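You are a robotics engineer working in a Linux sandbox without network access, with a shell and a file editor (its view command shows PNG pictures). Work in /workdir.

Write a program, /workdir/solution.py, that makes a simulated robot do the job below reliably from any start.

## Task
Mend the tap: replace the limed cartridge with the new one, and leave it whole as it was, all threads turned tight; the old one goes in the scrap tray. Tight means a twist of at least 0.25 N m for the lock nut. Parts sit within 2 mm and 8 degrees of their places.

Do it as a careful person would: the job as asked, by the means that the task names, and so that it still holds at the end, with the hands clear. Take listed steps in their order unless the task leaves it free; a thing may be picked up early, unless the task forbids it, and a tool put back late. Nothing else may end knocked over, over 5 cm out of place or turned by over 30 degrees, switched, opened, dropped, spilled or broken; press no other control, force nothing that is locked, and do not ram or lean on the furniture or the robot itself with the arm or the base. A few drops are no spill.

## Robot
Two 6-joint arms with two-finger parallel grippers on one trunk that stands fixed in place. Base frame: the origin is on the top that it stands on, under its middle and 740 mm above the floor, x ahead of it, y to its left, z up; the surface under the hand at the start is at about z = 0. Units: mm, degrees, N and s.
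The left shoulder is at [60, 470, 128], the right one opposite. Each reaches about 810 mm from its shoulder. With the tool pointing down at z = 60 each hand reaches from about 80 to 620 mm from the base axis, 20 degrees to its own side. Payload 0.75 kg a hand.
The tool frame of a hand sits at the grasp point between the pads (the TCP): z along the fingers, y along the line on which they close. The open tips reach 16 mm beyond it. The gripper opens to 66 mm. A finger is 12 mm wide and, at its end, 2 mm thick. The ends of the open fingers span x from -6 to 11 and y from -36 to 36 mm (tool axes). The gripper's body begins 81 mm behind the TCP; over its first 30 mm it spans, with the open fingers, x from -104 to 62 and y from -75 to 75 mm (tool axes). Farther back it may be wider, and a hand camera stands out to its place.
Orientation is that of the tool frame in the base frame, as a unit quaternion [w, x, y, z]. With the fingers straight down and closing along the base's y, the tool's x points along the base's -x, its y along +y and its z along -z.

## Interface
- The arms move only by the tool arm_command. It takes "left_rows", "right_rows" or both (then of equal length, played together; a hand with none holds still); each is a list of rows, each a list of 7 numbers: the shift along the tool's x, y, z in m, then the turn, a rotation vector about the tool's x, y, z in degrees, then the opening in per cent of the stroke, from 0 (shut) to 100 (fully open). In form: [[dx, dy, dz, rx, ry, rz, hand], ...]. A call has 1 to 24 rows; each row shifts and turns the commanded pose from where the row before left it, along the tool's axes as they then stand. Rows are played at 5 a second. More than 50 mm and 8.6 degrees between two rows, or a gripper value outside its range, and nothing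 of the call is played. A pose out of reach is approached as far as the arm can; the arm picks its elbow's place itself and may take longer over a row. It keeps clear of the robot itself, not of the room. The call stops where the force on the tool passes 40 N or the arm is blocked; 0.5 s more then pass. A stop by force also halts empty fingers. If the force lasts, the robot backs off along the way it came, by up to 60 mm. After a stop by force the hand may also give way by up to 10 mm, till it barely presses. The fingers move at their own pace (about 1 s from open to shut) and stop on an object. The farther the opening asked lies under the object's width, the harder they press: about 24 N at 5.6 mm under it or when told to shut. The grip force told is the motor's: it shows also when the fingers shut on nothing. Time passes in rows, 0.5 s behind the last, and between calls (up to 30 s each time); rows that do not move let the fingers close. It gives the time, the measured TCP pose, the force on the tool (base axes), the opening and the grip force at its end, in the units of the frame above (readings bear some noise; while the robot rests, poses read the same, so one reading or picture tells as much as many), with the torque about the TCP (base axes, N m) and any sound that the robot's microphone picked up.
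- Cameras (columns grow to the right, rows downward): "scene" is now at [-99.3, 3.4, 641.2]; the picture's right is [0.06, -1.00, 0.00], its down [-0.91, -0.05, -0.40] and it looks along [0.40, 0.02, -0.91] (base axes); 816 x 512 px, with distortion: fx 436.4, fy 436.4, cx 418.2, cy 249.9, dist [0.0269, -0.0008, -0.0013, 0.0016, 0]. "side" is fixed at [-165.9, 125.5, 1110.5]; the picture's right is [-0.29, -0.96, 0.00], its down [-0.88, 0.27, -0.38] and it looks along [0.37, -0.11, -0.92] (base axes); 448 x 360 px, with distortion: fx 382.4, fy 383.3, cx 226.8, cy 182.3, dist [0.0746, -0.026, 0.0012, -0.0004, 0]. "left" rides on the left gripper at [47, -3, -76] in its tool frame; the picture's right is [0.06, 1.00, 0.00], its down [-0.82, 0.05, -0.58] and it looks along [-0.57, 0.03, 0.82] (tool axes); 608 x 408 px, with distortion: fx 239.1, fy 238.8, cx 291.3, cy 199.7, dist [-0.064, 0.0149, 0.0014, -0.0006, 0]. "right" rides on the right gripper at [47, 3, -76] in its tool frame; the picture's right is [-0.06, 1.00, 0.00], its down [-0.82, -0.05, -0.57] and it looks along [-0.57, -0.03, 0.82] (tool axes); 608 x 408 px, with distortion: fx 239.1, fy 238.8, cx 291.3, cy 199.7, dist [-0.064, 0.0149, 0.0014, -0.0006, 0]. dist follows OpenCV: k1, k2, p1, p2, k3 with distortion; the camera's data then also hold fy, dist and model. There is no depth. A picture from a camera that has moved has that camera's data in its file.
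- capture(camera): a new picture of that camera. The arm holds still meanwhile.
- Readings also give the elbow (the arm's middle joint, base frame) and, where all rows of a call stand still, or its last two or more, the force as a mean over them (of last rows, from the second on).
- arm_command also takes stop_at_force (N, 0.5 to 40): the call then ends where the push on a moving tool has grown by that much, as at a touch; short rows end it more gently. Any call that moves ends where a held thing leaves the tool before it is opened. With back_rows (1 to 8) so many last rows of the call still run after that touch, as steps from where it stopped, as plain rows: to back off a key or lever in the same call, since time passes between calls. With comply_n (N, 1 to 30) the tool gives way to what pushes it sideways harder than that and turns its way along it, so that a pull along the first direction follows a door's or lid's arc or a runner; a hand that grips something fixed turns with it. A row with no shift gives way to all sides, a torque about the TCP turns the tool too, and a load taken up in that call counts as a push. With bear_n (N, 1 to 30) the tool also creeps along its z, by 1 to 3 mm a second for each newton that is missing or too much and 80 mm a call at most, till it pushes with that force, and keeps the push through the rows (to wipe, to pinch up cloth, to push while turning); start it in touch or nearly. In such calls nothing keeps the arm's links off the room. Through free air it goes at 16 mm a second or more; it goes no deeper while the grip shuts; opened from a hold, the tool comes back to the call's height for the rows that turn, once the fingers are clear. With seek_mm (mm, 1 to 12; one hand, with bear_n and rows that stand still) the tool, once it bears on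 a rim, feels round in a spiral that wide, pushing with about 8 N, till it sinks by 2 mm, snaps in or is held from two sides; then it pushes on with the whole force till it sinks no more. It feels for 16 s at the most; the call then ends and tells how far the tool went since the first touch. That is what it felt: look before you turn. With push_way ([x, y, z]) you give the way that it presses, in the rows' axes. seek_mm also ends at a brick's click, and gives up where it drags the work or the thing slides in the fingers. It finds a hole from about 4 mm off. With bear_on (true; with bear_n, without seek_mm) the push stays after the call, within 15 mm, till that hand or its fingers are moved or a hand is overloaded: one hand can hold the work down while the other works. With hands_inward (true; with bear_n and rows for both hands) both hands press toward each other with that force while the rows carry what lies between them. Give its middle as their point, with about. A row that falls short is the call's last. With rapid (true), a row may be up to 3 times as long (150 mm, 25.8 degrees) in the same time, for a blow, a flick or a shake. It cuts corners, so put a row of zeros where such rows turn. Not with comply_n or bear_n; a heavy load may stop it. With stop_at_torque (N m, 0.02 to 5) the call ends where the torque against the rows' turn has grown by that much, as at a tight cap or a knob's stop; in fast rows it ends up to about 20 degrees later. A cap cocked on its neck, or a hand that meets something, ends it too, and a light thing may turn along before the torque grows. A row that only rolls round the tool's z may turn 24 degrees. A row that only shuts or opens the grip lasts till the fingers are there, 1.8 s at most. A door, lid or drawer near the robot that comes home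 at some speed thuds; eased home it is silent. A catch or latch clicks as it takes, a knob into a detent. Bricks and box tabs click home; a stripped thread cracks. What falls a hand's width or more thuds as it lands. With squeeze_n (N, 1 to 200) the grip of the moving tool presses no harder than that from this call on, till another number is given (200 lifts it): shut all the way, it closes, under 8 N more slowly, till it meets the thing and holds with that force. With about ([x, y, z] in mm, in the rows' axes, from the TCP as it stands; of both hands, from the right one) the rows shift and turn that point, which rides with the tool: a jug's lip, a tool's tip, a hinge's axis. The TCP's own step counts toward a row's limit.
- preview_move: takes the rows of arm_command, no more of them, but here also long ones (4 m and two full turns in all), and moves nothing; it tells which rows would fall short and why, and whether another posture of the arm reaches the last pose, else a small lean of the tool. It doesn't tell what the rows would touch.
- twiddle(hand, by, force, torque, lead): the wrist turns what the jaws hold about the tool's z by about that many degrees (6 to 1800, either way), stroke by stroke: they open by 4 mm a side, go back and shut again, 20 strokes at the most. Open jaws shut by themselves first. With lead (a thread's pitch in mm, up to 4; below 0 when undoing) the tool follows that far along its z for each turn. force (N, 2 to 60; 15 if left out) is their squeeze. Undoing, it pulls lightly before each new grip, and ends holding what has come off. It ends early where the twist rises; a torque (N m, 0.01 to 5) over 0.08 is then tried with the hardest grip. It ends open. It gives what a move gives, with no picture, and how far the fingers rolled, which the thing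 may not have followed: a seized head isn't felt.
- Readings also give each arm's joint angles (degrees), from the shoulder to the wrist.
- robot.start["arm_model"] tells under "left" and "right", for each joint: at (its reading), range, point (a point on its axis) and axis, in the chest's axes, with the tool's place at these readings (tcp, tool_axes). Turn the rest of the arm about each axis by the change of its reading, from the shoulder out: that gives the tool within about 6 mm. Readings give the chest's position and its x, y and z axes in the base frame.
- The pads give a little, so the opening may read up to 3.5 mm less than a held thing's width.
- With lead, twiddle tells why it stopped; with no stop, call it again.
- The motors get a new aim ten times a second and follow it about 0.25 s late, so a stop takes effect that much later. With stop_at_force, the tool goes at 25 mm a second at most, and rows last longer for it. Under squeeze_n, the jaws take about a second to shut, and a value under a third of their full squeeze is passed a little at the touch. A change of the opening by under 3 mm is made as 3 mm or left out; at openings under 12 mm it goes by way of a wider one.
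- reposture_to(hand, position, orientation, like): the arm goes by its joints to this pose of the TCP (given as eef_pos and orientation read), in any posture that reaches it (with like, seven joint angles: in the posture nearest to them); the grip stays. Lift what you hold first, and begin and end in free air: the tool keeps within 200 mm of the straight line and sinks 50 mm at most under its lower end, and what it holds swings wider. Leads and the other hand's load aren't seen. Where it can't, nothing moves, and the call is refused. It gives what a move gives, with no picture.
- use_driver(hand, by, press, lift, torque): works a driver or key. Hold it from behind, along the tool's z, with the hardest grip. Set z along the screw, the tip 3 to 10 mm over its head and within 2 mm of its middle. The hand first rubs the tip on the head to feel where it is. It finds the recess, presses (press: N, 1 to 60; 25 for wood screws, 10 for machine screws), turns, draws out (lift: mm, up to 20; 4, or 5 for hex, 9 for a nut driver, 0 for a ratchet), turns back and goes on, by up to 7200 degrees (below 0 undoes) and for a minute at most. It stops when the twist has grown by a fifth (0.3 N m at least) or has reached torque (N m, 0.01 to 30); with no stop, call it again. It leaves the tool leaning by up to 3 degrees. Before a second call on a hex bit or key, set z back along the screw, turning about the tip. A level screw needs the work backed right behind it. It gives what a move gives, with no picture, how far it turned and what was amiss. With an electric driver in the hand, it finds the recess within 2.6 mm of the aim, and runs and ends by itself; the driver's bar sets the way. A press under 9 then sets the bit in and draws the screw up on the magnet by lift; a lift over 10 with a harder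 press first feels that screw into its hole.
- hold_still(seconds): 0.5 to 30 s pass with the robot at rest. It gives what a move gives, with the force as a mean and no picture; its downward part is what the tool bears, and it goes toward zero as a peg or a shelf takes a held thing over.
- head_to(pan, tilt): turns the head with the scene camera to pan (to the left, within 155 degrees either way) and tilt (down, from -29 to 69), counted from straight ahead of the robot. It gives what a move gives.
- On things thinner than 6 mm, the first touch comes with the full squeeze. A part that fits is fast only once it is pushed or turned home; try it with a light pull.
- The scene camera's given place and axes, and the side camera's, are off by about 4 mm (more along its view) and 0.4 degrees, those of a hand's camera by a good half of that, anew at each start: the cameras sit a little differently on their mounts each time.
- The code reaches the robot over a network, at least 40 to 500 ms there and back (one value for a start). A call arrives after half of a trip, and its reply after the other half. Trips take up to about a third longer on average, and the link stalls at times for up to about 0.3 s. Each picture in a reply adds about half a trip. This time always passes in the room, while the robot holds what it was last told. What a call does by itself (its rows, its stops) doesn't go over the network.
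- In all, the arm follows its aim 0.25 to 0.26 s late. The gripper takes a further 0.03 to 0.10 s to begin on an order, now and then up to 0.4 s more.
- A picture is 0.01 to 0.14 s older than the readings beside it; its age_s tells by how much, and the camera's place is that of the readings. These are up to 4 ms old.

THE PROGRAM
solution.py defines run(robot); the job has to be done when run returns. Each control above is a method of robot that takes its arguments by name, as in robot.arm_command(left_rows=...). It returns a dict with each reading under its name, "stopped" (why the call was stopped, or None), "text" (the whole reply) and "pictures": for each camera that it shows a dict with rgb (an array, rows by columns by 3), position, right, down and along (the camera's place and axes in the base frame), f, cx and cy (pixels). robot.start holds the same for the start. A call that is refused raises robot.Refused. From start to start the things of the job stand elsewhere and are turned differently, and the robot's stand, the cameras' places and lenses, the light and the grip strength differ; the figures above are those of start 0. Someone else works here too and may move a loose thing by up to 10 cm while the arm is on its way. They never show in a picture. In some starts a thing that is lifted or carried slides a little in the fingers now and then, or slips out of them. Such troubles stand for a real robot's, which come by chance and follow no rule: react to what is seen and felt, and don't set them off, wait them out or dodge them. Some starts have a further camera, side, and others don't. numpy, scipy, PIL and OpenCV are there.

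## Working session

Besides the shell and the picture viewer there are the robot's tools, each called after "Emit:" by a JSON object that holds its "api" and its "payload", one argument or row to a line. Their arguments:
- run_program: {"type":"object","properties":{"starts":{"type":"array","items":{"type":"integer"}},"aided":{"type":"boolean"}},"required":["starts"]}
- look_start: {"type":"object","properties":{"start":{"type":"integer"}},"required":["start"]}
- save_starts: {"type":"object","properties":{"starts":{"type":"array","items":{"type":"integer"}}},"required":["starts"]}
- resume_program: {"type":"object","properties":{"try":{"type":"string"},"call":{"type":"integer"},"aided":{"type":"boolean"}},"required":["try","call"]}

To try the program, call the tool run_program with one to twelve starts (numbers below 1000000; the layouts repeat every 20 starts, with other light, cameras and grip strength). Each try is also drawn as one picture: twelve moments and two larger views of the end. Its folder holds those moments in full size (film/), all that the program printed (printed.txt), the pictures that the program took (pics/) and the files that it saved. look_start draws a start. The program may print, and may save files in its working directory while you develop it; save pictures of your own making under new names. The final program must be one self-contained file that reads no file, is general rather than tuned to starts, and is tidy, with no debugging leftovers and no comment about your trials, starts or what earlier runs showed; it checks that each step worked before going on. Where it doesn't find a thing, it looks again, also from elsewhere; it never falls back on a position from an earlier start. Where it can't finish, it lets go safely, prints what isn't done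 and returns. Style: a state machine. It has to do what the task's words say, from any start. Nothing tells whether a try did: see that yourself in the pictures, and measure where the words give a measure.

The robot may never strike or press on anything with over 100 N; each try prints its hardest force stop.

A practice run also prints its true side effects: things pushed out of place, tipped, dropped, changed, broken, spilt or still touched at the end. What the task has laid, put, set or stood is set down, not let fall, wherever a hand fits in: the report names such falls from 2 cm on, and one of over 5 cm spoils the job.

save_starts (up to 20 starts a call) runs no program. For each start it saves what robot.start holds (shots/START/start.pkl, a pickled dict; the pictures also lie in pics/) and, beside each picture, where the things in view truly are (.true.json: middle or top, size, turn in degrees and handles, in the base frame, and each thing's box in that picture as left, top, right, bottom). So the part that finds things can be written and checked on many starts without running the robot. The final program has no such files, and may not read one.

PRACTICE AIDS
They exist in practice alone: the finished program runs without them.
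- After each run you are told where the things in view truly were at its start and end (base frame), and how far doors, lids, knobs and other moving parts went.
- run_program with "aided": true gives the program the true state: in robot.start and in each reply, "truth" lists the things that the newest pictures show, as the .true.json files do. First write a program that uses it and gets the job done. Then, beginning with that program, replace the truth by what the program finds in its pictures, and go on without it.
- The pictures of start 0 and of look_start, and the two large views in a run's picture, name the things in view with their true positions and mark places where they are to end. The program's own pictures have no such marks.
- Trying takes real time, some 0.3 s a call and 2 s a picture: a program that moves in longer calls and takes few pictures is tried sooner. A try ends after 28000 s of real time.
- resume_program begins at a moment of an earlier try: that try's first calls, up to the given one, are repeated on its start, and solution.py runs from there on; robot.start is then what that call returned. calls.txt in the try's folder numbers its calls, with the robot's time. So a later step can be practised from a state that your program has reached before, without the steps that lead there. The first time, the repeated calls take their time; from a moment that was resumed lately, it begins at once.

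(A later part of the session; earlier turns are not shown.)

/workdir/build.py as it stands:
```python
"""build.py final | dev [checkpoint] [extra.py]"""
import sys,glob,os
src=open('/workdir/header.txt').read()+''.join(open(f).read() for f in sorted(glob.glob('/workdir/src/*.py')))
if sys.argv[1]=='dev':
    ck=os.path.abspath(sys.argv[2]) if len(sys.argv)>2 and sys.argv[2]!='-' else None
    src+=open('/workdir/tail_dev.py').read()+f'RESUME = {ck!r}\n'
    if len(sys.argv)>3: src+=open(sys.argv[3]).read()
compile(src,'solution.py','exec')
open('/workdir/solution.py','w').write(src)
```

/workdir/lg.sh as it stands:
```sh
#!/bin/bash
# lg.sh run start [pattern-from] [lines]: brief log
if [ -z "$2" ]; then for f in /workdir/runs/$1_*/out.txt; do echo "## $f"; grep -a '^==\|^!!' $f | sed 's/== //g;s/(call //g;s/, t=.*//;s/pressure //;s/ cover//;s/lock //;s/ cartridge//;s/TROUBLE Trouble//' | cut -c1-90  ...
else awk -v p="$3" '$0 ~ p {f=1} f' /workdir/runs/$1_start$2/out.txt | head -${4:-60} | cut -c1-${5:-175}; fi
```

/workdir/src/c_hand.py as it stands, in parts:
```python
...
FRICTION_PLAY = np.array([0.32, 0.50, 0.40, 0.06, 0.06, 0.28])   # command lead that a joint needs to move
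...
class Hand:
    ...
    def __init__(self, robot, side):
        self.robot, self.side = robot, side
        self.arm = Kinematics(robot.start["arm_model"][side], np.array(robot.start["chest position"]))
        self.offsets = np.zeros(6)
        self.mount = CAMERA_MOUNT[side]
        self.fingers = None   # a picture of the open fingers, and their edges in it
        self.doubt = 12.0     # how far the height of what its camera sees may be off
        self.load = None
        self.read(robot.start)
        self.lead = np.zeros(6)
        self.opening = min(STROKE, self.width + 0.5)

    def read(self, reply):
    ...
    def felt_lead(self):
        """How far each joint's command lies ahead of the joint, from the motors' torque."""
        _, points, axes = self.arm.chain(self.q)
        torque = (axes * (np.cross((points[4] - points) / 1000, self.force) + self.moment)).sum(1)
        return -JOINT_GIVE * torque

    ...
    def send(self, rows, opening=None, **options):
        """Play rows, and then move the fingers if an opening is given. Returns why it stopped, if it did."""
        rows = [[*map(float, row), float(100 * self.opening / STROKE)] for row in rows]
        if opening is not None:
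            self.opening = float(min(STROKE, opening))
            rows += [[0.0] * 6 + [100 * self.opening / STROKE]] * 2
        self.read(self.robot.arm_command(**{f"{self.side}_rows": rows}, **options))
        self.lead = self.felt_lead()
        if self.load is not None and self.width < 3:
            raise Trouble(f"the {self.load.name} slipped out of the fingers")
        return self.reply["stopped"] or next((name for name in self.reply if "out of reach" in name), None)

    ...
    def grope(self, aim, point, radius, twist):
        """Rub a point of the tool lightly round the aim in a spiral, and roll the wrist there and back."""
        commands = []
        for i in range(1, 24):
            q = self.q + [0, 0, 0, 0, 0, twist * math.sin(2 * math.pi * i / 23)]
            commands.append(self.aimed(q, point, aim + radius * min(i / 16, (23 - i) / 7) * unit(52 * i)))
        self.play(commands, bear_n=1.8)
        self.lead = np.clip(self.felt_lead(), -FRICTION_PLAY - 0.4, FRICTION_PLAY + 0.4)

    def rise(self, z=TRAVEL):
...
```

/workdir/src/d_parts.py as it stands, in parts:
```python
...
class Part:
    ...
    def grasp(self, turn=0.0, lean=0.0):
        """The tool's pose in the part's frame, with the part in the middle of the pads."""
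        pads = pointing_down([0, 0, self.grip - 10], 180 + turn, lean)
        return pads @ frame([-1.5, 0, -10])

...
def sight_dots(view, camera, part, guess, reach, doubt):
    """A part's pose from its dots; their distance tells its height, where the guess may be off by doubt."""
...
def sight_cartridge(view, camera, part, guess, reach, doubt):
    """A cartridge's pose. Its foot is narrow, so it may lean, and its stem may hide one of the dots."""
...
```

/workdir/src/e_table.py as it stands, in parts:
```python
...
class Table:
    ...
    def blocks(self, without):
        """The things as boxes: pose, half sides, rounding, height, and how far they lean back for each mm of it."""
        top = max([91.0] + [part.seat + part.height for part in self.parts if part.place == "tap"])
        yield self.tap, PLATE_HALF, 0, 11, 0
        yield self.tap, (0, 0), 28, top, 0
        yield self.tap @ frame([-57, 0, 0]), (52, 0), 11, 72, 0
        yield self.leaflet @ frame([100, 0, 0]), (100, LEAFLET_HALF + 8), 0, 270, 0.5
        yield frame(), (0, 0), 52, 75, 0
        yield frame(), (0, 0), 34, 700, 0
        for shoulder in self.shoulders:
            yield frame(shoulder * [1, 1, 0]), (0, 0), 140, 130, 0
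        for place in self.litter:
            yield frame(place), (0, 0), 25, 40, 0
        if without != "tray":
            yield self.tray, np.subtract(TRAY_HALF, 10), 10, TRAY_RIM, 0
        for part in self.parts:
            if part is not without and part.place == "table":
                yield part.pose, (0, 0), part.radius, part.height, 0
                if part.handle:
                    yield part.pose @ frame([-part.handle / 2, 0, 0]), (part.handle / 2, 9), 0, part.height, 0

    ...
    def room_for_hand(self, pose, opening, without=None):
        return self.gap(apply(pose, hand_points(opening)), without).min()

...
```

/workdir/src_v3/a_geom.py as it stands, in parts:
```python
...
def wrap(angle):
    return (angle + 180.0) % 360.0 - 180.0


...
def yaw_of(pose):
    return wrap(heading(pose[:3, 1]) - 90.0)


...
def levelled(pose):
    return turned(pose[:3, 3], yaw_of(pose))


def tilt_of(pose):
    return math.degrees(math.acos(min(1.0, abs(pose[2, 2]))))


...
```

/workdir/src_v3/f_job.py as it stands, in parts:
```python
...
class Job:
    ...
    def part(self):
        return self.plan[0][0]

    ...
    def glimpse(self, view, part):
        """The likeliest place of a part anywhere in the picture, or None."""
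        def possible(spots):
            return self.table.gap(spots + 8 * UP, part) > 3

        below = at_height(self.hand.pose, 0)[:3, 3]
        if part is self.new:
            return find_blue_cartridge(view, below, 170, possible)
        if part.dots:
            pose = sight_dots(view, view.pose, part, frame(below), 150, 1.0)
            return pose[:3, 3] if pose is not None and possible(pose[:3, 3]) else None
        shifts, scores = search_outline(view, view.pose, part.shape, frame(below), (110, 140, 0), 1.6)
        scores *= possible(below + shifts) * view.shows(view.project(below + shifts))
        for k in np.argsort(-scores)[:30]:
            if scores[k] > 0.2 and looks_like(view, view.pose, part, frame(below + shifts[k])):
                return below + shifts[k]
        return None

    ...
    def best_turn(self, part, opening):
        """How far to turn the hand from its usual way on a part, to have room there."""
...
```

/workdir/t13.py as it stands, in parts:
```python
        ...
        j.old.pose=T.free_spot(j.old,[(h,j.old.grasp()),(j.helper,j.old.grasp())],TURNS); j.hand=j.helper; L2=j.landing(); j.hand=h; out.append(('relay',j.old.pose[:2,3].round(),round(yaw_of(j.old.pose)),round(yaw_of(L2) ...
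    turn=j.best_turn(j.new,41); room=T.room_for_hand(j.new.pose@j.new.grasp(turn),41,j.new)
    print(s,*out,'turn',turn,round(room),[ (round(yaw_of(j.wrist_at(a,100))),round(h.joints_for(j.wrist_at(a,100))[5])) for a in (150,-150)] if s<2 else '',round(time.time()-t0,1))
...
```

```bash
cd /workdir && python3 - <<'E'
def rep(a,b,cnt=1):
    global s
    assert s.count(a)>=1,a
    s=s.replace(a,b,cnt)
p='src/f_job.py'; s=open(p).read()
rep("""        if part.shape is None:
            pose = sight_dots(view, hand.mount, part, guess, 10, 5)
        elif part.cap:
            pose = sight_cartridge(view, hand.mount, part, guess, 10, 6)
""","""        if part.dots:
            pose = (sight_cartridge if part is self.new else sight_dots)(view, hand.mount, part, guess, 10, 6)
""")
open(p,'w').write(s)
s=open('t13.py').read()
rep("turn=j.best_turn(j.new,41); room=T.room_for_hand(j.new.pose@j.new.grasp(turn),41,j.new)","g=j.best_grasp(j.new,41); turn=(round(wrap(yaw_of(g)-180)),round(tilt_of(g))); room=T.room_for_hand(j.new.pose@g,41,j.new)")
open('t13.py','w').write(s)
E
python3 t13.py | sed 's/array//g;s/  */ /g'
```

```text
0 [ -13. -132.] [ 95. 180.] [-181. 60.] [ 47. -120.] ('relay', ([121., 97.]), -60, 0) turn (0, 0) 15 [(91, 150), (151, -150)] 2.2
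1 [-120. 108.] [-36. 120.] [ -84. -120.] [ 84. 120.] ('relay', ([324., 12.]), 30, 0) turn (20, 0) 30 [(87, 150), (147, -150)] 1.9
2 [ 20. 156.] [-148. 168.] [-40. 252.] [-244. 96.] ('relay', ([196., 74.]), 30, 0) turn (20, 0) 9 2.2
3 [ -1. 144.] [ 71. 216.] [-121. -96.] [ 83. 120.] ('relay', ([301., 5.]), 30, 0) turn (0, 0) 26 2.4
4 [-50. 144.] [ 10. 228.] [106. 264.] [-206. 180.] ('relay', ([182., 85.]), -29, 1) turn (0, 0) 37 2.2
5 [ 74. 132.] [ -10. -132.] [ -82. -120.] [ 62. -120.] ('relay', ([286., -31.]), 0, 0) turn (40, 0) 12 1.8
6 [ 52. 144.] [ 28. -144.] [136. 252.] [ 88. -120.] ('relay', ([140., -45.]), 180, 0) turn (0, 0) 41 1.7
7 [ 74. 144.] [-178. 72.] [ 50. 252.] [-46. 120.] ('relay', ([130., 47.]), -60, 0) turn (20, 0) 15 2.0
8 [-22. 144.] [ 74. 192.] [ 26. -144.] [ 98. -132.] ('relay', ([142., -49.]), -180, 0) turn (-10, 0) 19 1.8
9 [ 72. 144.] [-180. 60.] [132. 108.] [144. 24.] turn (0, 0) 35 1.4
10 [ -4. 144.] [-220. 12.] [ -28. -156.] [ 68. 132.] turn (-50, 12) 10 1.3
11 [-123. 120.] [-63. 204.] [-183. 216.] [-171. 48.] ('relay', ([195., -63.]), 30, 0) turn (-10, 0) 23 2.1
12 [ 38. 144.] [ 98. 228.] [122. 120.] [-94. 108.] ('relay', ([286., -1.]), 0, 0) turn (0, 0) 42 1.9
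13 [ 43. 144.] [-209. 60.] [ -5. 240.] [ -17. -144.] turn (0, 0) 29 1.2
14 [ -0. 144.] [ 96. 144.] [-216. 0.] [-156. 72.] turn (0, 0) 37 1.3
15 [ 3. 204.] [ 75. 144.] [ 75. 276.] [ 3. 120.] ('relay', ([129., -49.]), 60, 0) turn (0, 0) 11 1.7
16 [-116. 120.] [100. 192.] [-68. 204.] [ 16. 264.] ('relay', ([188., -92.]), 0, -30) turn (0, 0) 42 2.2
17 [ 9. 132.] [-195. 24.] [ 69. 180.] [ 45. -132.] turn (0, 24) 9 1.1
18 [ -71. -144.] [ 37. -144.] [-179. -60.] [ 85. 120.] ('relay', ([179., -13.]), 0, 0) turn (0, 0) 29 2.1
19 [ 84. 144.] [-84. 204.] [ 24. 240.] [-156. 144.] ('relay', ([216., -84.]), 90, 0) turn (0, 0) 26 2.0
[ 0.01 -0.02 1. ]
```

View /workdir/v/m.png

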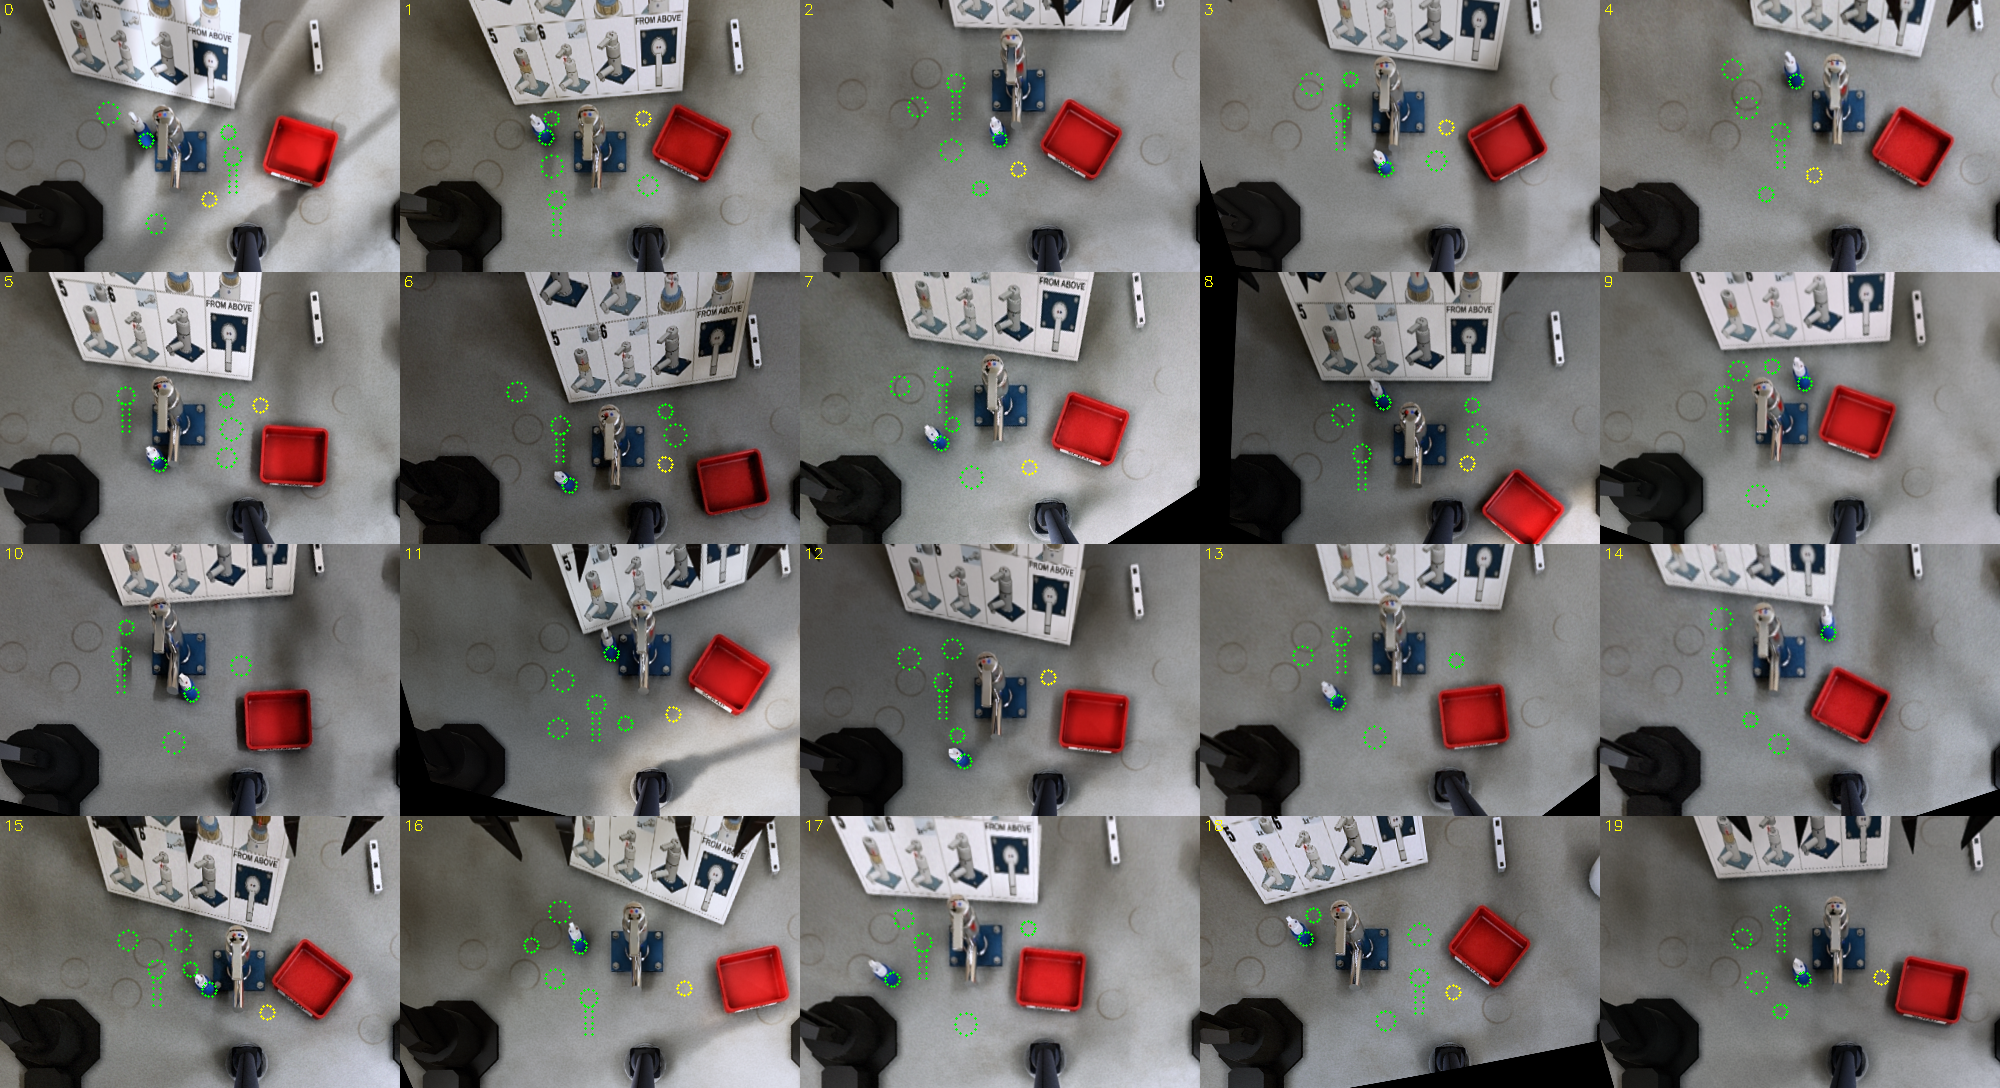

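```bash
cd /workdir && python3 - <<'E'
def rep(a,b,cnt=1):
    global s
    assert s.count(a)>=1,a
    s=s.replace(a,b,cnt)
p='src/e_table.py'; s=open(p).read()
rep("yield part.pose, (0, 0), part.radius, part.height, 0\n","yield levelled(part.pose), (0, 0), part.radius + 18 * bool(part.cap), part.height, 0\n")
open(p,'w').write(s)
p='src/f_job.py'; s=open(p).read()
rep("abs(lean) / 2 + 10 * regrasp","0.8 * abs(lean) + 10 * regrasp")
open(p,'w').write(s)
E
python3 t13.py | sed 's/array//g;s/  */ /g' | cut -c1-150; python3 build.py dev runs/042_start5/ck_310.pkl
```

```text
0 [ -13. -132.] [ 95. 192.] [-181. 60.] [ 47. -120.] ('relay', ([121., 97.]), -60, 0) turn (0, 0) 15 [(91, 150), (151, -150)] 2.1
1 [-120. 108.] [-48. 120.] [ -84. -120.] [ 72. 240.] ('relay', ([324., 12.]), 30, 0) turn (20, 0) 38 [(87, 150), (147, -150)] 1.9
2 [ 32. 168.] [-136. 180.] [-28. 264.] [-256. 108.] ('relay', ([196., 62.]), -135, 0) turn (20, 0) 9 2.1
3 [ 23. 144.] [-13. 240.] [-121. -96.] [ 95. 204.] ('relay', ([301., 5.]), 30, 0) turn (0, 0) 26 2.4
4 [-62. 144.] [ -2. 228.] [106. 252.] [-218. 180.] ('relay', ([182., 85.]), -29, 1) turn (0, 0) 37 2.2
5 [ 74. 132.] [ -10. -132.] [ -82. -120.] [ 62. -120.] ('relay', ([286., -31.]), 0, 0) turn (40, 0) 12 1.8
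6 [ 52. 168.] [ 28. -144.] [136. 252.] [ 88. -120.] ('relay', ([140., -45.]), 180, 0) turn (0, 0) 42 1.8
7 [ 86. 144.] [ 50. 252.] [-190. 72.] [122. 216.] ('relay', ([130., 47.]), -60, 0) turn (20, 0) 15 2.2
8 [-34. 144.] [ 26. 120.] [ 26. -144.] [ 86. 204.] ('relay', ([142., -49.]), -180, 0) turn (-10, 0) 19 1.9
9 [ 72. 144.] [-180. 60.] [132. 108.] [120. 192.] turn (0, 0) 35 1.5
10 [ -4. 144.] [-220. 36.] [ -28. -144.] [ 68. 132.] turn (120, 0) 10 1.3
11 [-135. 120.] [-75. 204.] [-195. 216.] [ -3. 276.] ('relay', ([195., -63.]), 30, 0) turn (-10, 0) 23 2.2
12 [ 38. 144.] [ 98. 228.] [122. 120.] [ 62. -132.] ('relay', ([130., 47.]), -60, 0) turn (0, 0) 45 1.9
13 [ 55. 144.] [ -5. 240.] [-209. 48.] [ -17. -144.] turn (0, 0) 29 1.2
14 [ -0. 144.] [ 96. 144.] [-216. 0.] [-156. 72.] turn (0, 0) 37 1.4
15 [ 15. 216.] [ 75. 144.] [ 87. 288.] [ 15. 120.] ('relay', ([129., -49.]), 60, 0) turn (0, 0) 11 1.6
16 [-128. 132.] [112. 204.] [ 40. 288.] [-80. 216.] ('relay', ([188., -92.]), 0, -30) turn (0, 0) 46 2.1
17 [ 21. 132.] [-195. 24.] [ 45. -144.] [ 81. 168.] turn (0, 24) 9 1.2
18 [ -71. -144.] [ 37. -144.] [-179. -60.] [ -23. -120.] ('relay', ([179., -13.]), 0, 0) turn (0, 0) 29 2.1
19 [ 96. 156.] [ 0. 252.] [-96. 204.] [ 96. 264.] ('relay', ([216., -84.]), 90, 0) turn (0, 0) 26 2.0
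[ 0.01 -0.02 1. ]
```

Emit:
{"api": "resume_program", "payload": {
  "try": "042_start5",
  "call": 310,
  "aided": true
}}

```text
start 5: the program ran to its end; ended at 970 s after 238 calls; force stops 0; side effects: none; picture: runs/043_start5/film.png
truly, at the start (base frame, mm): cartridge middle [145.0, 218.0, 40.0], turned 123.0 degrees; dome cover middle [238.0, 170.0, 95.0], turned -90.0 degrees; tap lever middle [204.0, 170.0, 132.0], turned -90.0 degrees; scrap tray top [151.0, -110.0, 4.0], turned -93.0 degrees; toilet roll middle [418.0, -450.0, 49.0], turned -11.0 degrees; leaflet middle [468.0, 186.0, 133.0], turned -97.0 degrees
truly, at the end (base frame, mm): cartridge middle [238.0, 170.0, 93.0], turned -92.0 degrees; dome cover middle [237.0, 170.0, 95.0], turned -90.0 degrees; tap lever middle [203.0, 171.0, 132.0], turned -92.0 degrees; limed cartridge middle [154.0, -113.0, 44.0], turned -60.0 degrees; scrap tray top [151.0, -110.0, 4.0], turned -93.0 degrees; toilet roll middle [418.0, -450.0, 49.0], turned -11.0 degrees; leaflet middle [468.0, 186.0, 133.0], turned -97.0 degrees
Setback: the pressure ring has to be taken anew.
The pressure ring is on the tap.
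The lock nut is on the tap.
The dome cover is on the tap.
Setback: the lever is not in its place.
The lever is on the tap.
The tap is mended.
```

```bash
cd /workdir && ./lg.sh 043; ./lg.sh 043 5 '== fetch press' 48 150 | sed 's/  */ /g'; ./lg.sh 043 5 '== fit lever' 75 150 | sed 's/  */ /g'
```

```text
## /workdir/runs/043_start5/out.txt
fetch ring 310;fit ring 329;park ring 331;!!  the ring has to be taken anew;recover ring 342;fetch ring 343;fit ring 360;inspect ring 373;fetch nut 373;fit nut 389;tighten nut 401;fetch dome 451;fit dome 467;inspect dome 484;fetch lever 484;fit lever 500;inspect lever 513;!!  the lever is not in its place;recover lever 516;pull lever 517;fit lever 525;inspect lever 543;finish  546;
== fetch pressure ring (call 310, t=567)
 [311] l1 opening=66 [-171.5 -21.7 180.8][-0. 0.7] y-179.7 F=[ 1 0 -4] Mz=0.04 w=65.7 
 [312] l2 [-193.2 -22.1 183.1][0.3 0.] y-179.8 F=[ 1 0 -3] Mz=-0.08 w=65.7 
 [313] LOOK pressure ring=[-231.6 -79.5 5. ]/-89.0
 sight_round pressure ring: None (0.11, 0.32, False)
 [314] l11 [-190.3 -2.6 184.5][-0.1 -0.5] y-119.5 F=[ 0 -4 1] Mz=-0.05 w=65.7 
 [315] LOOK pressure ring=[-231.6 -79.5 5. ]/-89.0
 sight_round pressure ring: [-234.8 -78.8 -0.][-0. -0.2] y0.5 (0.36, 0.85, True)
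 [316] l16 [-239.6 -73.1 180.2][15.3 -17.4] y130.3 F=[ 2 3 -1] Mz=0.1 w=65.7 
 [317] l8 sforce=12 [-238.1 -75.4 63.6][15.3 -17.7] y130.3 F=[-1 0 3] Mz=0.0 w=65.7 
 [318] LOOK pressure ring=[-231.6 -79.5 5. ]/-89.0
 sight_round pressure ring: [-234.6 -79.2 0.4][0. -0.] y0.5 (0.48, 0.72, True)
 [319] l1 opening=52 [-237.2 -75.7 62.9][15.2 -17.8] y130.5 F=[ 0 -1 2] Mz=0.01 w=51.7 
 [320] l4 sforce=12 [-237.7 -76.3 28.4][15.1 -18.] y130.6 F=[ 0 -1 2] Mz=0.01 w=51.7 
 [321] LOOK pressure ring=[-231.6 -79.5 5. ]/-89.0
 sight_round pressure ring: [-234.5 -79. -0.6][-0. 0.] y0.5 (0.36, 0.73, True)
 [322] l1 sforce=12 [-237.7 -75.1 23.9][15.2 -17.7] y130.6 F=[0 1 2] Mz=0.03 w=51.7 
 [323] l2 [-238. -74.1 22.3][15.1 -17.6] y130.5 F=[ 1 -1 2] Mz=0.07 w=51.7 
 [324] l2 [-238. -73.9 20.3][15.1 -17.6] y130.3 F=[ 0 -1 2] Mz=-0.01 w=51.7 
 [325] l2 [-238.4 -74.4 17.8][15.1 -17.7] y130.1 F=[ 0 -1 2] Mz=-0.01 w=51.7 
 [326] l2 [-238.5 -74.6 15.8][15. -17.7] y130.0 F=[ 0 -1 2] Mz=0.04 w=51.7 
 [327] l2 [-238.4 -74.6 15.3][15.5 -18.] y130.5 F=[0 2 8] Mz=0.02 w=51.9 
 [328] l1 opening=0 [-237.9 -74.5 15.5][15.7 -18.] y130.5 F=[ 0 -2 0] Mz=-0.03 w=33.4 
 [329] l18 [-237.9 -72.3 181.1][15.6 -17.8] y130.4 F=[-1 0 -4] Mz=0.01 w=33.4 
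== fit pressure ring (call 329, t=600)
 [330] l10 [-2.2 -1.1 177.2][-0.9 -0.1] y-179.8 F=[-3 4 -3] Mz=0.01 w=33.4 
 [331] LOOK pressure ring=[ 1.4 -2.5 164. ]/-43.0
 sight_round pressure ring: [-0.9 0.1 17.4][21.6 -0.1] y180.0 (0.57, 0.8, True)
== park pressure ring (call 331, t=602)
 [332] LOOK pressure ring=[ 1.4 -2.5 164. ]/-43.0
 sight_round pressure ring: [-1. 0.1 17.3][22.6 -0.1] y179.9 (0.58, 0.77, True)
 [333] l10 [-170.6 24.4 184.5][22.6 -0.1] y-179.9 F=[-1 -5 1] Mz=-0.06 w=33.4 
 [334] l14 sforce=12 [-167.4 23.8 28.8][23.1 0.3] y-179.3 F=[-1 0 2] Mz=0.04 w=33.4 
 [335] l2 [-170.2 24.6 24.4][22.4 0.5] y-178.6 F=[-1 -1 3] Mz=-0.07 w=33.4 
 [336] l2 [-170.5 24.5 21.][22.2 0.6] y-178.5 F=[ 0 -1 3] Mz=-0.03 w=33.4 
 [337] l2 [-171.2 23.4 19.2][21.9 0.3] y-178.5 F=[ 0 -1 2] Mz=-0.01 w=33.4 
 [338] l2 [-171.1 23.6 16.8][22. 0.4] y-178.5 F=[-1 1 4] Mz=0.0 w=33.4 
 [339] l2 [-171.1 23.1 16.][22. 0.3] y-178.2 F=[-1 0 11] Mz=0.04 w=33.4 
 [340] l2 [-171.2 23.2 15.9][22.5 0.2] y-178.2 F=[-2 3 18] Mz=0.01 w=33.4 
 [341] l1 opening=52 [-172.2 21.1 16.4][22.6 -0.4] y-178.4 F=[ 0 -2 1] Mz=-0.08 w=52.3 
 [342] l17 [-172.6 22.9 179.8][22.6 0.] y-177.9 F=[-1 0 -2] Mz=0.05 w=52.5 
!! TROUBLE Trouble the pressure ring has to be taken anew
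== recover pressure ring (call 342, t=625)
 [343] l1 opening=66.5 [-172.6 23.3 181.][22.6 -0.] y-177.8 F=[ 0 -1 -3] Mz=-0.02 w=65.9 
== fetch pressure ring (call 343, t=627)
 [344] l1 opening=66 [-172.6 23.1 181.2][22.6 -0.] y-177.8 F=[ 0 -1 -2] Mz=0.02 w=65.9 
 [345] l5 [-191.1 23.5 182.7][-0.1 -0.1] y-179.6 F=[-1 -3 1] Mz=0.06 w=65.9 
 [346] LOOK pressure ring=[-162.6 22.5 5. ]/-39.0
== fit lever (call 500, t=896)
 [501] l7 [-1.2 -1.3 182.9][-0. 0.6] y-179.5 F=[-2 4 -3] Mz=-0.07 w=42.8 
 [502] LOOK tap lever=[-30.6 -1.5 183. ]/-91.0
 sight_dots lever: [1.1 -0. 19.2][-0.1 0.] y-178.3
 [503] l2 [0.4 -1.1 181.7][0.2 0.2] y-177.9 F=[ 2 -6 0] Mz=-0.09 w=42.8 
 [504] l1 sforce=12 [-0.4 1.3 178.2][-0. -0.3] y-177.5 F=[ 2 -5 0] Mz=0.05 w=42.8 
 [505] l4 sforce=12 [-1.2 0.2 162.5][-0. -0.3] y-178.2 F=[ 0 -1 2] Mz=0.06 w=42.8 
 [506] l2 [-1.5 0.4 159.2][0.1 -0.3] y-178.2 F=[1 0 1] Mz=0.08 w=42.8 
 [507] l2 [-1.2 -0.7 156.8][0.1 -0.4] y-178.2 F=[ 1 -1 1] Mz=0.01 w=42.8 
 [508] l2 [-1.4 -0.3 154.3][0.1 -0.3] y-178.3 F=[1 0 1] Mz=0.0 w=42.8 
 [509] l23 bear_n=1.8 [-2.1 -0.7 135.9][0. 0.1] y-178.7 F=[0 1 1] Mz=-0.04 w=42.8 
 [510] l2 [-2.1 -0.6 134.9][0.1 0.1] y-178.7 F=[ 0 -1 1] Mz=0.02 w=42.8 
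 [511] l2 [-2. -0.8 133.4][0.1 -0.] y-178.6 F=[1 0 1] Mz=0.01 w=42.8 
 [512] l4 bear_n=10 [-1.9 -0.8 133.1][0.3 -0.2] y-178.6 F=[ 1 2 13] Mz=-0.02 w=42.8 
 [513] l1 opening=59 [1.8 -3.4 150.4][1.9 -2.9] y-178.7 F=[ 0 0 -2] Mz=0.04 w=58.8 
== inspect lever (call 513, t=916)
 [514] l3 [3.8 -5.9 183.3][2.9 -4.5] y-178.8 F=[ 0 0 -3] Mz=0.0 w=58.8 
 [515] l2 [3.3 -0.6 177.8][0.5 -0.9] y-179.2 F=[-4 4 -3] Mz=0.11 w=58.8 
 [516] LOOK tap lever=[-31.6 -1.5 136. ]/-92.0
 sight_dots lever: [-4.3 -2.6 120.2][0. 0.] y0.7
!! TROUBLE Trouble the lever is not in its place
== recover lever (call 516, t=919)
 [517] l1 opening=72.8 [3.5 -0.9 178.1][0.5 -0.9] y-179.2 F=[-3 4 -2] Mz=0.02 w=65.9 
== pull lever (call 517, t=920)
 [518] l1 opening=61 [3.7 -1.1 178.1][0.4 -0.7] y-179.2 F=[-3 4 -2] Mz=0.06 w=60.9 
 [519] l1 [0.1 -1.2 173.4][0.2 -0.3] y-179.7 F=[0 0 2] Mz=-0.04 w=60.9 
 [520] l4 sforce=12 [-1.8 -0.1 139.8][-0. 0.1] y-179.4 F=[0 0 2] Mz=0.0 w=60.9 
 [521] l2 [-1.7 -0.2 137.7][-0. 0.1] y-179.4 F=[ 1 -1 3] Mz=-0.01 w=60.9 
 [522] l2 [-2.3 0.7 135.8][-0.1 0.1] y-179.4 F=[2 0 3] Mz=-0.02 w=60.9 
 [523] l1 opening=0 [-2.5 -0.5 136.3][-0.1 -0.1] y-179.4 F=[ 0 -2 0] Mz=0.04 w=43.0 
 [524] l6 sforce=16 [-2.3 -0.9 159.4][-0.4 0.2] y-179.4 F=[ 0 0 -4] Mz=0.08 w=43.0 
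 [525] l3 [-1.8 -0.1 178.][-0.4 0.7] y-179.4 F=[ 1 -1 -4] Mz=-0.07 w=43.0 
== fit lever (call 525, t=932)
 [526] l2 [-1.7 -0.5 178.5][-0.4 0.7] y-179.7 F=[ 0 0 -4] Mz=0.06 w=43.0 
 [527] LOOK tap lever=[-31.6 -0.5 179. ]/-93.0
 sight_dots lever: [1.2 1.4 12.][-0.1 0.] y179.0
 [528] l2 [-0.1 1. 179.6][-0.3 0.3] y179.8 F=[ 2 -5 0] Mz=0.03 w=43.0 
 [529] l2 sforce=12 [-2. -0. 172.][-0.1 -0.1] y179.2 F=[ 1 -1 1] Mz=0.05 w=43.0 
 [530] l4 sforce=12 [0.8 2.4 149.3][-0.5 0.6] y179.7 F=[0 0 2] Mz=-0.09 w=43.0 
 [531] l2 [-0.4 1.7 146.1][-0.9 0.7] y179.9 F=[0 0 2] Mz=-0.03 w=43.0 
 [532] l2 [-0.4 1.6 146.1][-0.9 0.6] y179.9 F=[ 1 -1 5] Mz=-0.08 w=43.0 
 [533] l23 bear_n=1.8 [-2.2 -0.4 144.2][-0.9 0.2] y179.9 F=[ 1 -3 4] Mz=-0.03 w=43.0 
 [534] l23 bear_n=1.8 [-2.4 -0.3 136.8][-0.8 0.2] y179.6 F=[-1 -3 0] Mz=-0.05 w=43.0 
 [535] l2 [-2.5 -0.2 135.9][-0.4 0.3] y179.7 F=[ 0 -4 4] Mz=0.03 w=43.0 
 [536] l2 [-2.5 -0.2 135.5][-0.3 0.5] y179.5 F=[-2 -4 5] Mz=0.1 w=43.0 
 [537] l2 [-2.5 -0.4 134.9][-0.1 0.5] y179.5 F=[-2 -5 6] Mz=0.07 w=43.0 
 [538] l2 [-2.5 -0.3 132.5][-0. 0.5] y179.4 F=[ 1 -8 8] Mz=0.1 w=43.0 
 [539] l2 [-2.4 -0.3 131.4][0.1 0.4] y179.4 F=[ 0 -6 8] Mz=0.09 w=43.0 
 [540] l2 [-2.3 -0.1 130.7][0.2 0.5] y179.3 F=[-1 -7 10] Mz=0.14 w=43.0 
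 [541] l2 [-2.4 -0.1 128.6][0.2 0.5] y179.3 F=[-3 -5 12] Mz=0.05 w=43.0 
 [542] l4 bear_n=10 [-2.5 0. 128.6][0.2 0.5] y179.3 F=[-1 -5 11] Mz=0.08 w=42.8 
 [543] l1 opening=59 [0.9 -3.6 139.2][1.4 -0.2] y179.2 F=[ 1 0 -3] Mz=0.04 w=58.8 
== inspect lever (call 543, t=960)
 [544] l4 [2.4 -4.9 180.1][2.5 -1.7] y179.3 F=[-1 0 -3] Mz=0.01 w=58.8 
 [545] l2 [0.3 -1.3 175.7][0.2 -0.6] y-179.7 F=[-1 0 2] Mz=0.05 w=58.8 
 [546] LOOK tap lever=[-31.6 -0.5 132. ]/-92.0
 sight_dots lever: [-1.7 -0.9 114.1][0. 0.] y-2.3
== finish (call 546, t=963)
 [547] l24 [68.7 278. 277.9][-0.7 -0.8] y-55.2 F=[-4 0 -4] Mz=-0.04 w=58.8 
 [548] l3 [74.6 301.3 287.2][-1. -0.9] y-44.9 F=[-3 0 -3] Mz=-0.07 w=58.8 
```

```bash
cd /workdir && grep -a -h -A1 'bear_n=\(5\|10\) ' runs/042_*/out.txt | sed 's/  */ /g' | cut -c1-110 | grep -v '^--' | head -30; echo; grep -a -h -B1 'opening=\(50\|63\|66\) ' runs/042_start{12,9,2}/out.txt | grep -a -A1 'F=\[.* \(1[0-9]\|[6-9]\)\]' | sed 's/  */ /g' | cut -c1-110 | grep -v '^--' | head -30
```

```text
 [415] l4 bear_n=5 [-0.6 0.4 116.1][1.1 0.1] y-179.5 F=[-2 1 5] Mz=-0.05 w=22.7 
 [416] l1 opening=38.6 [-0.5 -0.6 119.2][1.2 -0.6] y-179.5 F=[ 1 -2 -1] Mz=0.03 w=38.7 
 [611] l4 bear_n=10 [-2.5 -0.1 137.][0.6 0.1] y179.4 F=[-2 4 13] Mz=-0.01 w=43.0 
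 [612] l1 opening=59 [0.1 -4.3 156.][2.6 -3.2] y179.3 F=[ 1 -1 -2] Mz=-0.04 w=59.0 
 [234] l4 bear_n=5 [-1.5 -0.3 115.2][2.2 0.2] y-179.8 F=[2 0 4] Mz=-0.05 w=22.6 
 [235] l1 opening=38.6 [-0.2 -0. 116.5][2. 0.2] y-179.5 F=[-1 -2 -2] Mz=0.03 w=38.6 
 [411] l4 bear_n=10 [-0.7 -0.5 136.7][0.3 -0.5] y-179.3 F=[ 1 -2 11] Mz=-0.06 w=42.8 
 [412] l1 opening=59 [1.1 -5.4 149.2][1.2 -2.5] y-179.3 F=[ 1 0 -3] Mz=-0.01 w=58.7 
 [290] l4 bear_n=5 [-0. 0.5 118.4][1.7 0.3] y-173.3 F=[-1 0 7] Mz=0.03 w=22.5 
 [291] l1 opening=38.6 [0.8 0.1 130.3][2.6 -0.7] y-173.3 F=[ 0 -2 -2] Mz=-0.03 w=38.5 
 [488] l4 bear_n=10 [-3.4 -0.1 134.][1.3 -1.] y-179.0 F=[ 2 -2 10] Mz=-0.1 w=42.8 
 [489] l1 opening=59 [-0.6 -2.1 155.][3.2 -2.9] y-179.1 F=[ 0 -1 -3] Mz=0.05 w=58.8 
 [294] l4 bear_n=5 [-1.7 -0. 114.3][1.1 -0.4] y-179.1 F=[ 2 -2 5] Mz=-0.02 w=22.7 
 [295] l1 opening=38.6 [-0.6 -2.1 117.4][1.2 -0.8] y-178.8 F=[ 0 1 -3] Mz=-0.11 w=38.6 
 [317] l4 bear_n=5 [0.7 0.3 119.8][2.3 0.] y-161.6 F=[ 0 -1 4] Mz=-0.08 w=22.7 
 [318] l1 opening=38.6 [0.6 0.2 120.4][2.2 0.] y-161.5 F=[ 0 0 -2] Mz=0.03 w=38.8 
 [491] l4 bear_n=10 [-0.5 -0. 135.][-0.3 -1.] y-179.4 F=[ 1 -3 11] Mz=0.04 w=43.0 
 [492] l1 opening=59 [1.8 -3.2 147.9][1.1 -2.5] y-179.6 F=[ 1 2 -4] Mz=-0.03 w=59.0 
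 [202] l4 bear_n=5 [-0.5 0.8 114.1][1.9 -0.1] y-174.8 F=[ 1 -4 4] Mz=-0.04 w=22.6 
 [203] l1 opening=38.6 [0.8 0.8 116.8][2.1 0.2] y-174.9 F=[-1 2 -1] Mz=0.03 w=38.6 
 [382] l4 bear_n=10 [-2.4 0.4 134.3][0.3 -0.2] y172.0 F=[-1 0 14] Mz=0.0 w=42.6 
 [383] l1 opening=59 [-0. -5.2 152.5][2.1 -3.] y171.9 F=[ 0 0 -3] Mz=-0.05 w=58.5 

 [269] l2 [-1.7 -0.3 111.9][-0.3 -0.3] y180.0 F=[ 0 0 12] Mz=0.1 w=32.9 
 [270] l1 opening=50 [-1.1 -0.1 112.5][-0.2 -0.3] y-179.9 F=[-1 1 -2] Mz=-0.08 w=49.8 
 [297] l2 [-1.3 -0.7 105.9][1.1 0.1] y-179.9 F=[ 1 -2 7] Mz=-0.01 w=46.5 
 [298] l1 opening=63 [-2.9 1.9 101.][0.6 1.1] y-179.9 F=[0 0 2] Mz=-0.02 w=63.5 
 [238] l2 [-1. 0.2 111.9][0.2 -0.] y-179.9 F=[-1 0 10] Mz=0.01 w=32.9 
 [239] l1 opening=50 [-1.1 0.4 111.9][0.2 0.] y-179.8 F=[ 2 -3 0] Mz=-0.02 w=50.0 
 [266] l2 [-3.4 -0.2 104.9][0.5 0.3] y178.6 F=[ 0 0 10] Mz=-0.48 w=46.7 
 [267] l1 opening=63 [-3.7 -0. 104.9][0.6 0.5] y179.2 F=[ 1 -1 -1] Mz=-0.03 w=62.7 
 [331] l2 [-2.4 -0.9 112.6][0.1 0.7] y-179.7 F=[ 2 -3 8] Mz=0.03 w=33.7 
 [332] l1 opening=50 [-2.4 -0.8 112.7][0.1 0.7] y-179.7 F=[-2 3 -2] Mz=-0.03 w=49.8 
 [369] l2 [-3.7 -0. 104.6][-1.1 0.7] y179.8 F=[ 4 -5 8] Mz=-0.15 w=46.8 
 [370] l1 opening=63 [-4.7 0.7 102.9][-1.5 0.9] y180.0 F=[ 1 -1 2] Mz=-0.12 w=62.7 
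```

```bash
cd /workdir && python3 - <<'E'
def rep(a,b,cnt=1):
    global s
    assert s.count(a)>=1,a
    s=s.replace(a,b,cnt)
p='src/c_hand.py'; s=open(p).read()
rep("        self.lead = self.felt_lead()\n        if self.load","        self.lead = np.zeros(6) if \"bear_n\" in options else self.felt_lead()\n        if self.load")
rep("        self.lead = np.clip(self.felt_lead(), -FRICTION_PLAY - 0.4, FRICTION_PLAY + 0.4)\n","        self.lead = np.zeros(6)\n")
open(p,'w').write(s)
E
python3 build.py dev
```

```text
(no output)
```

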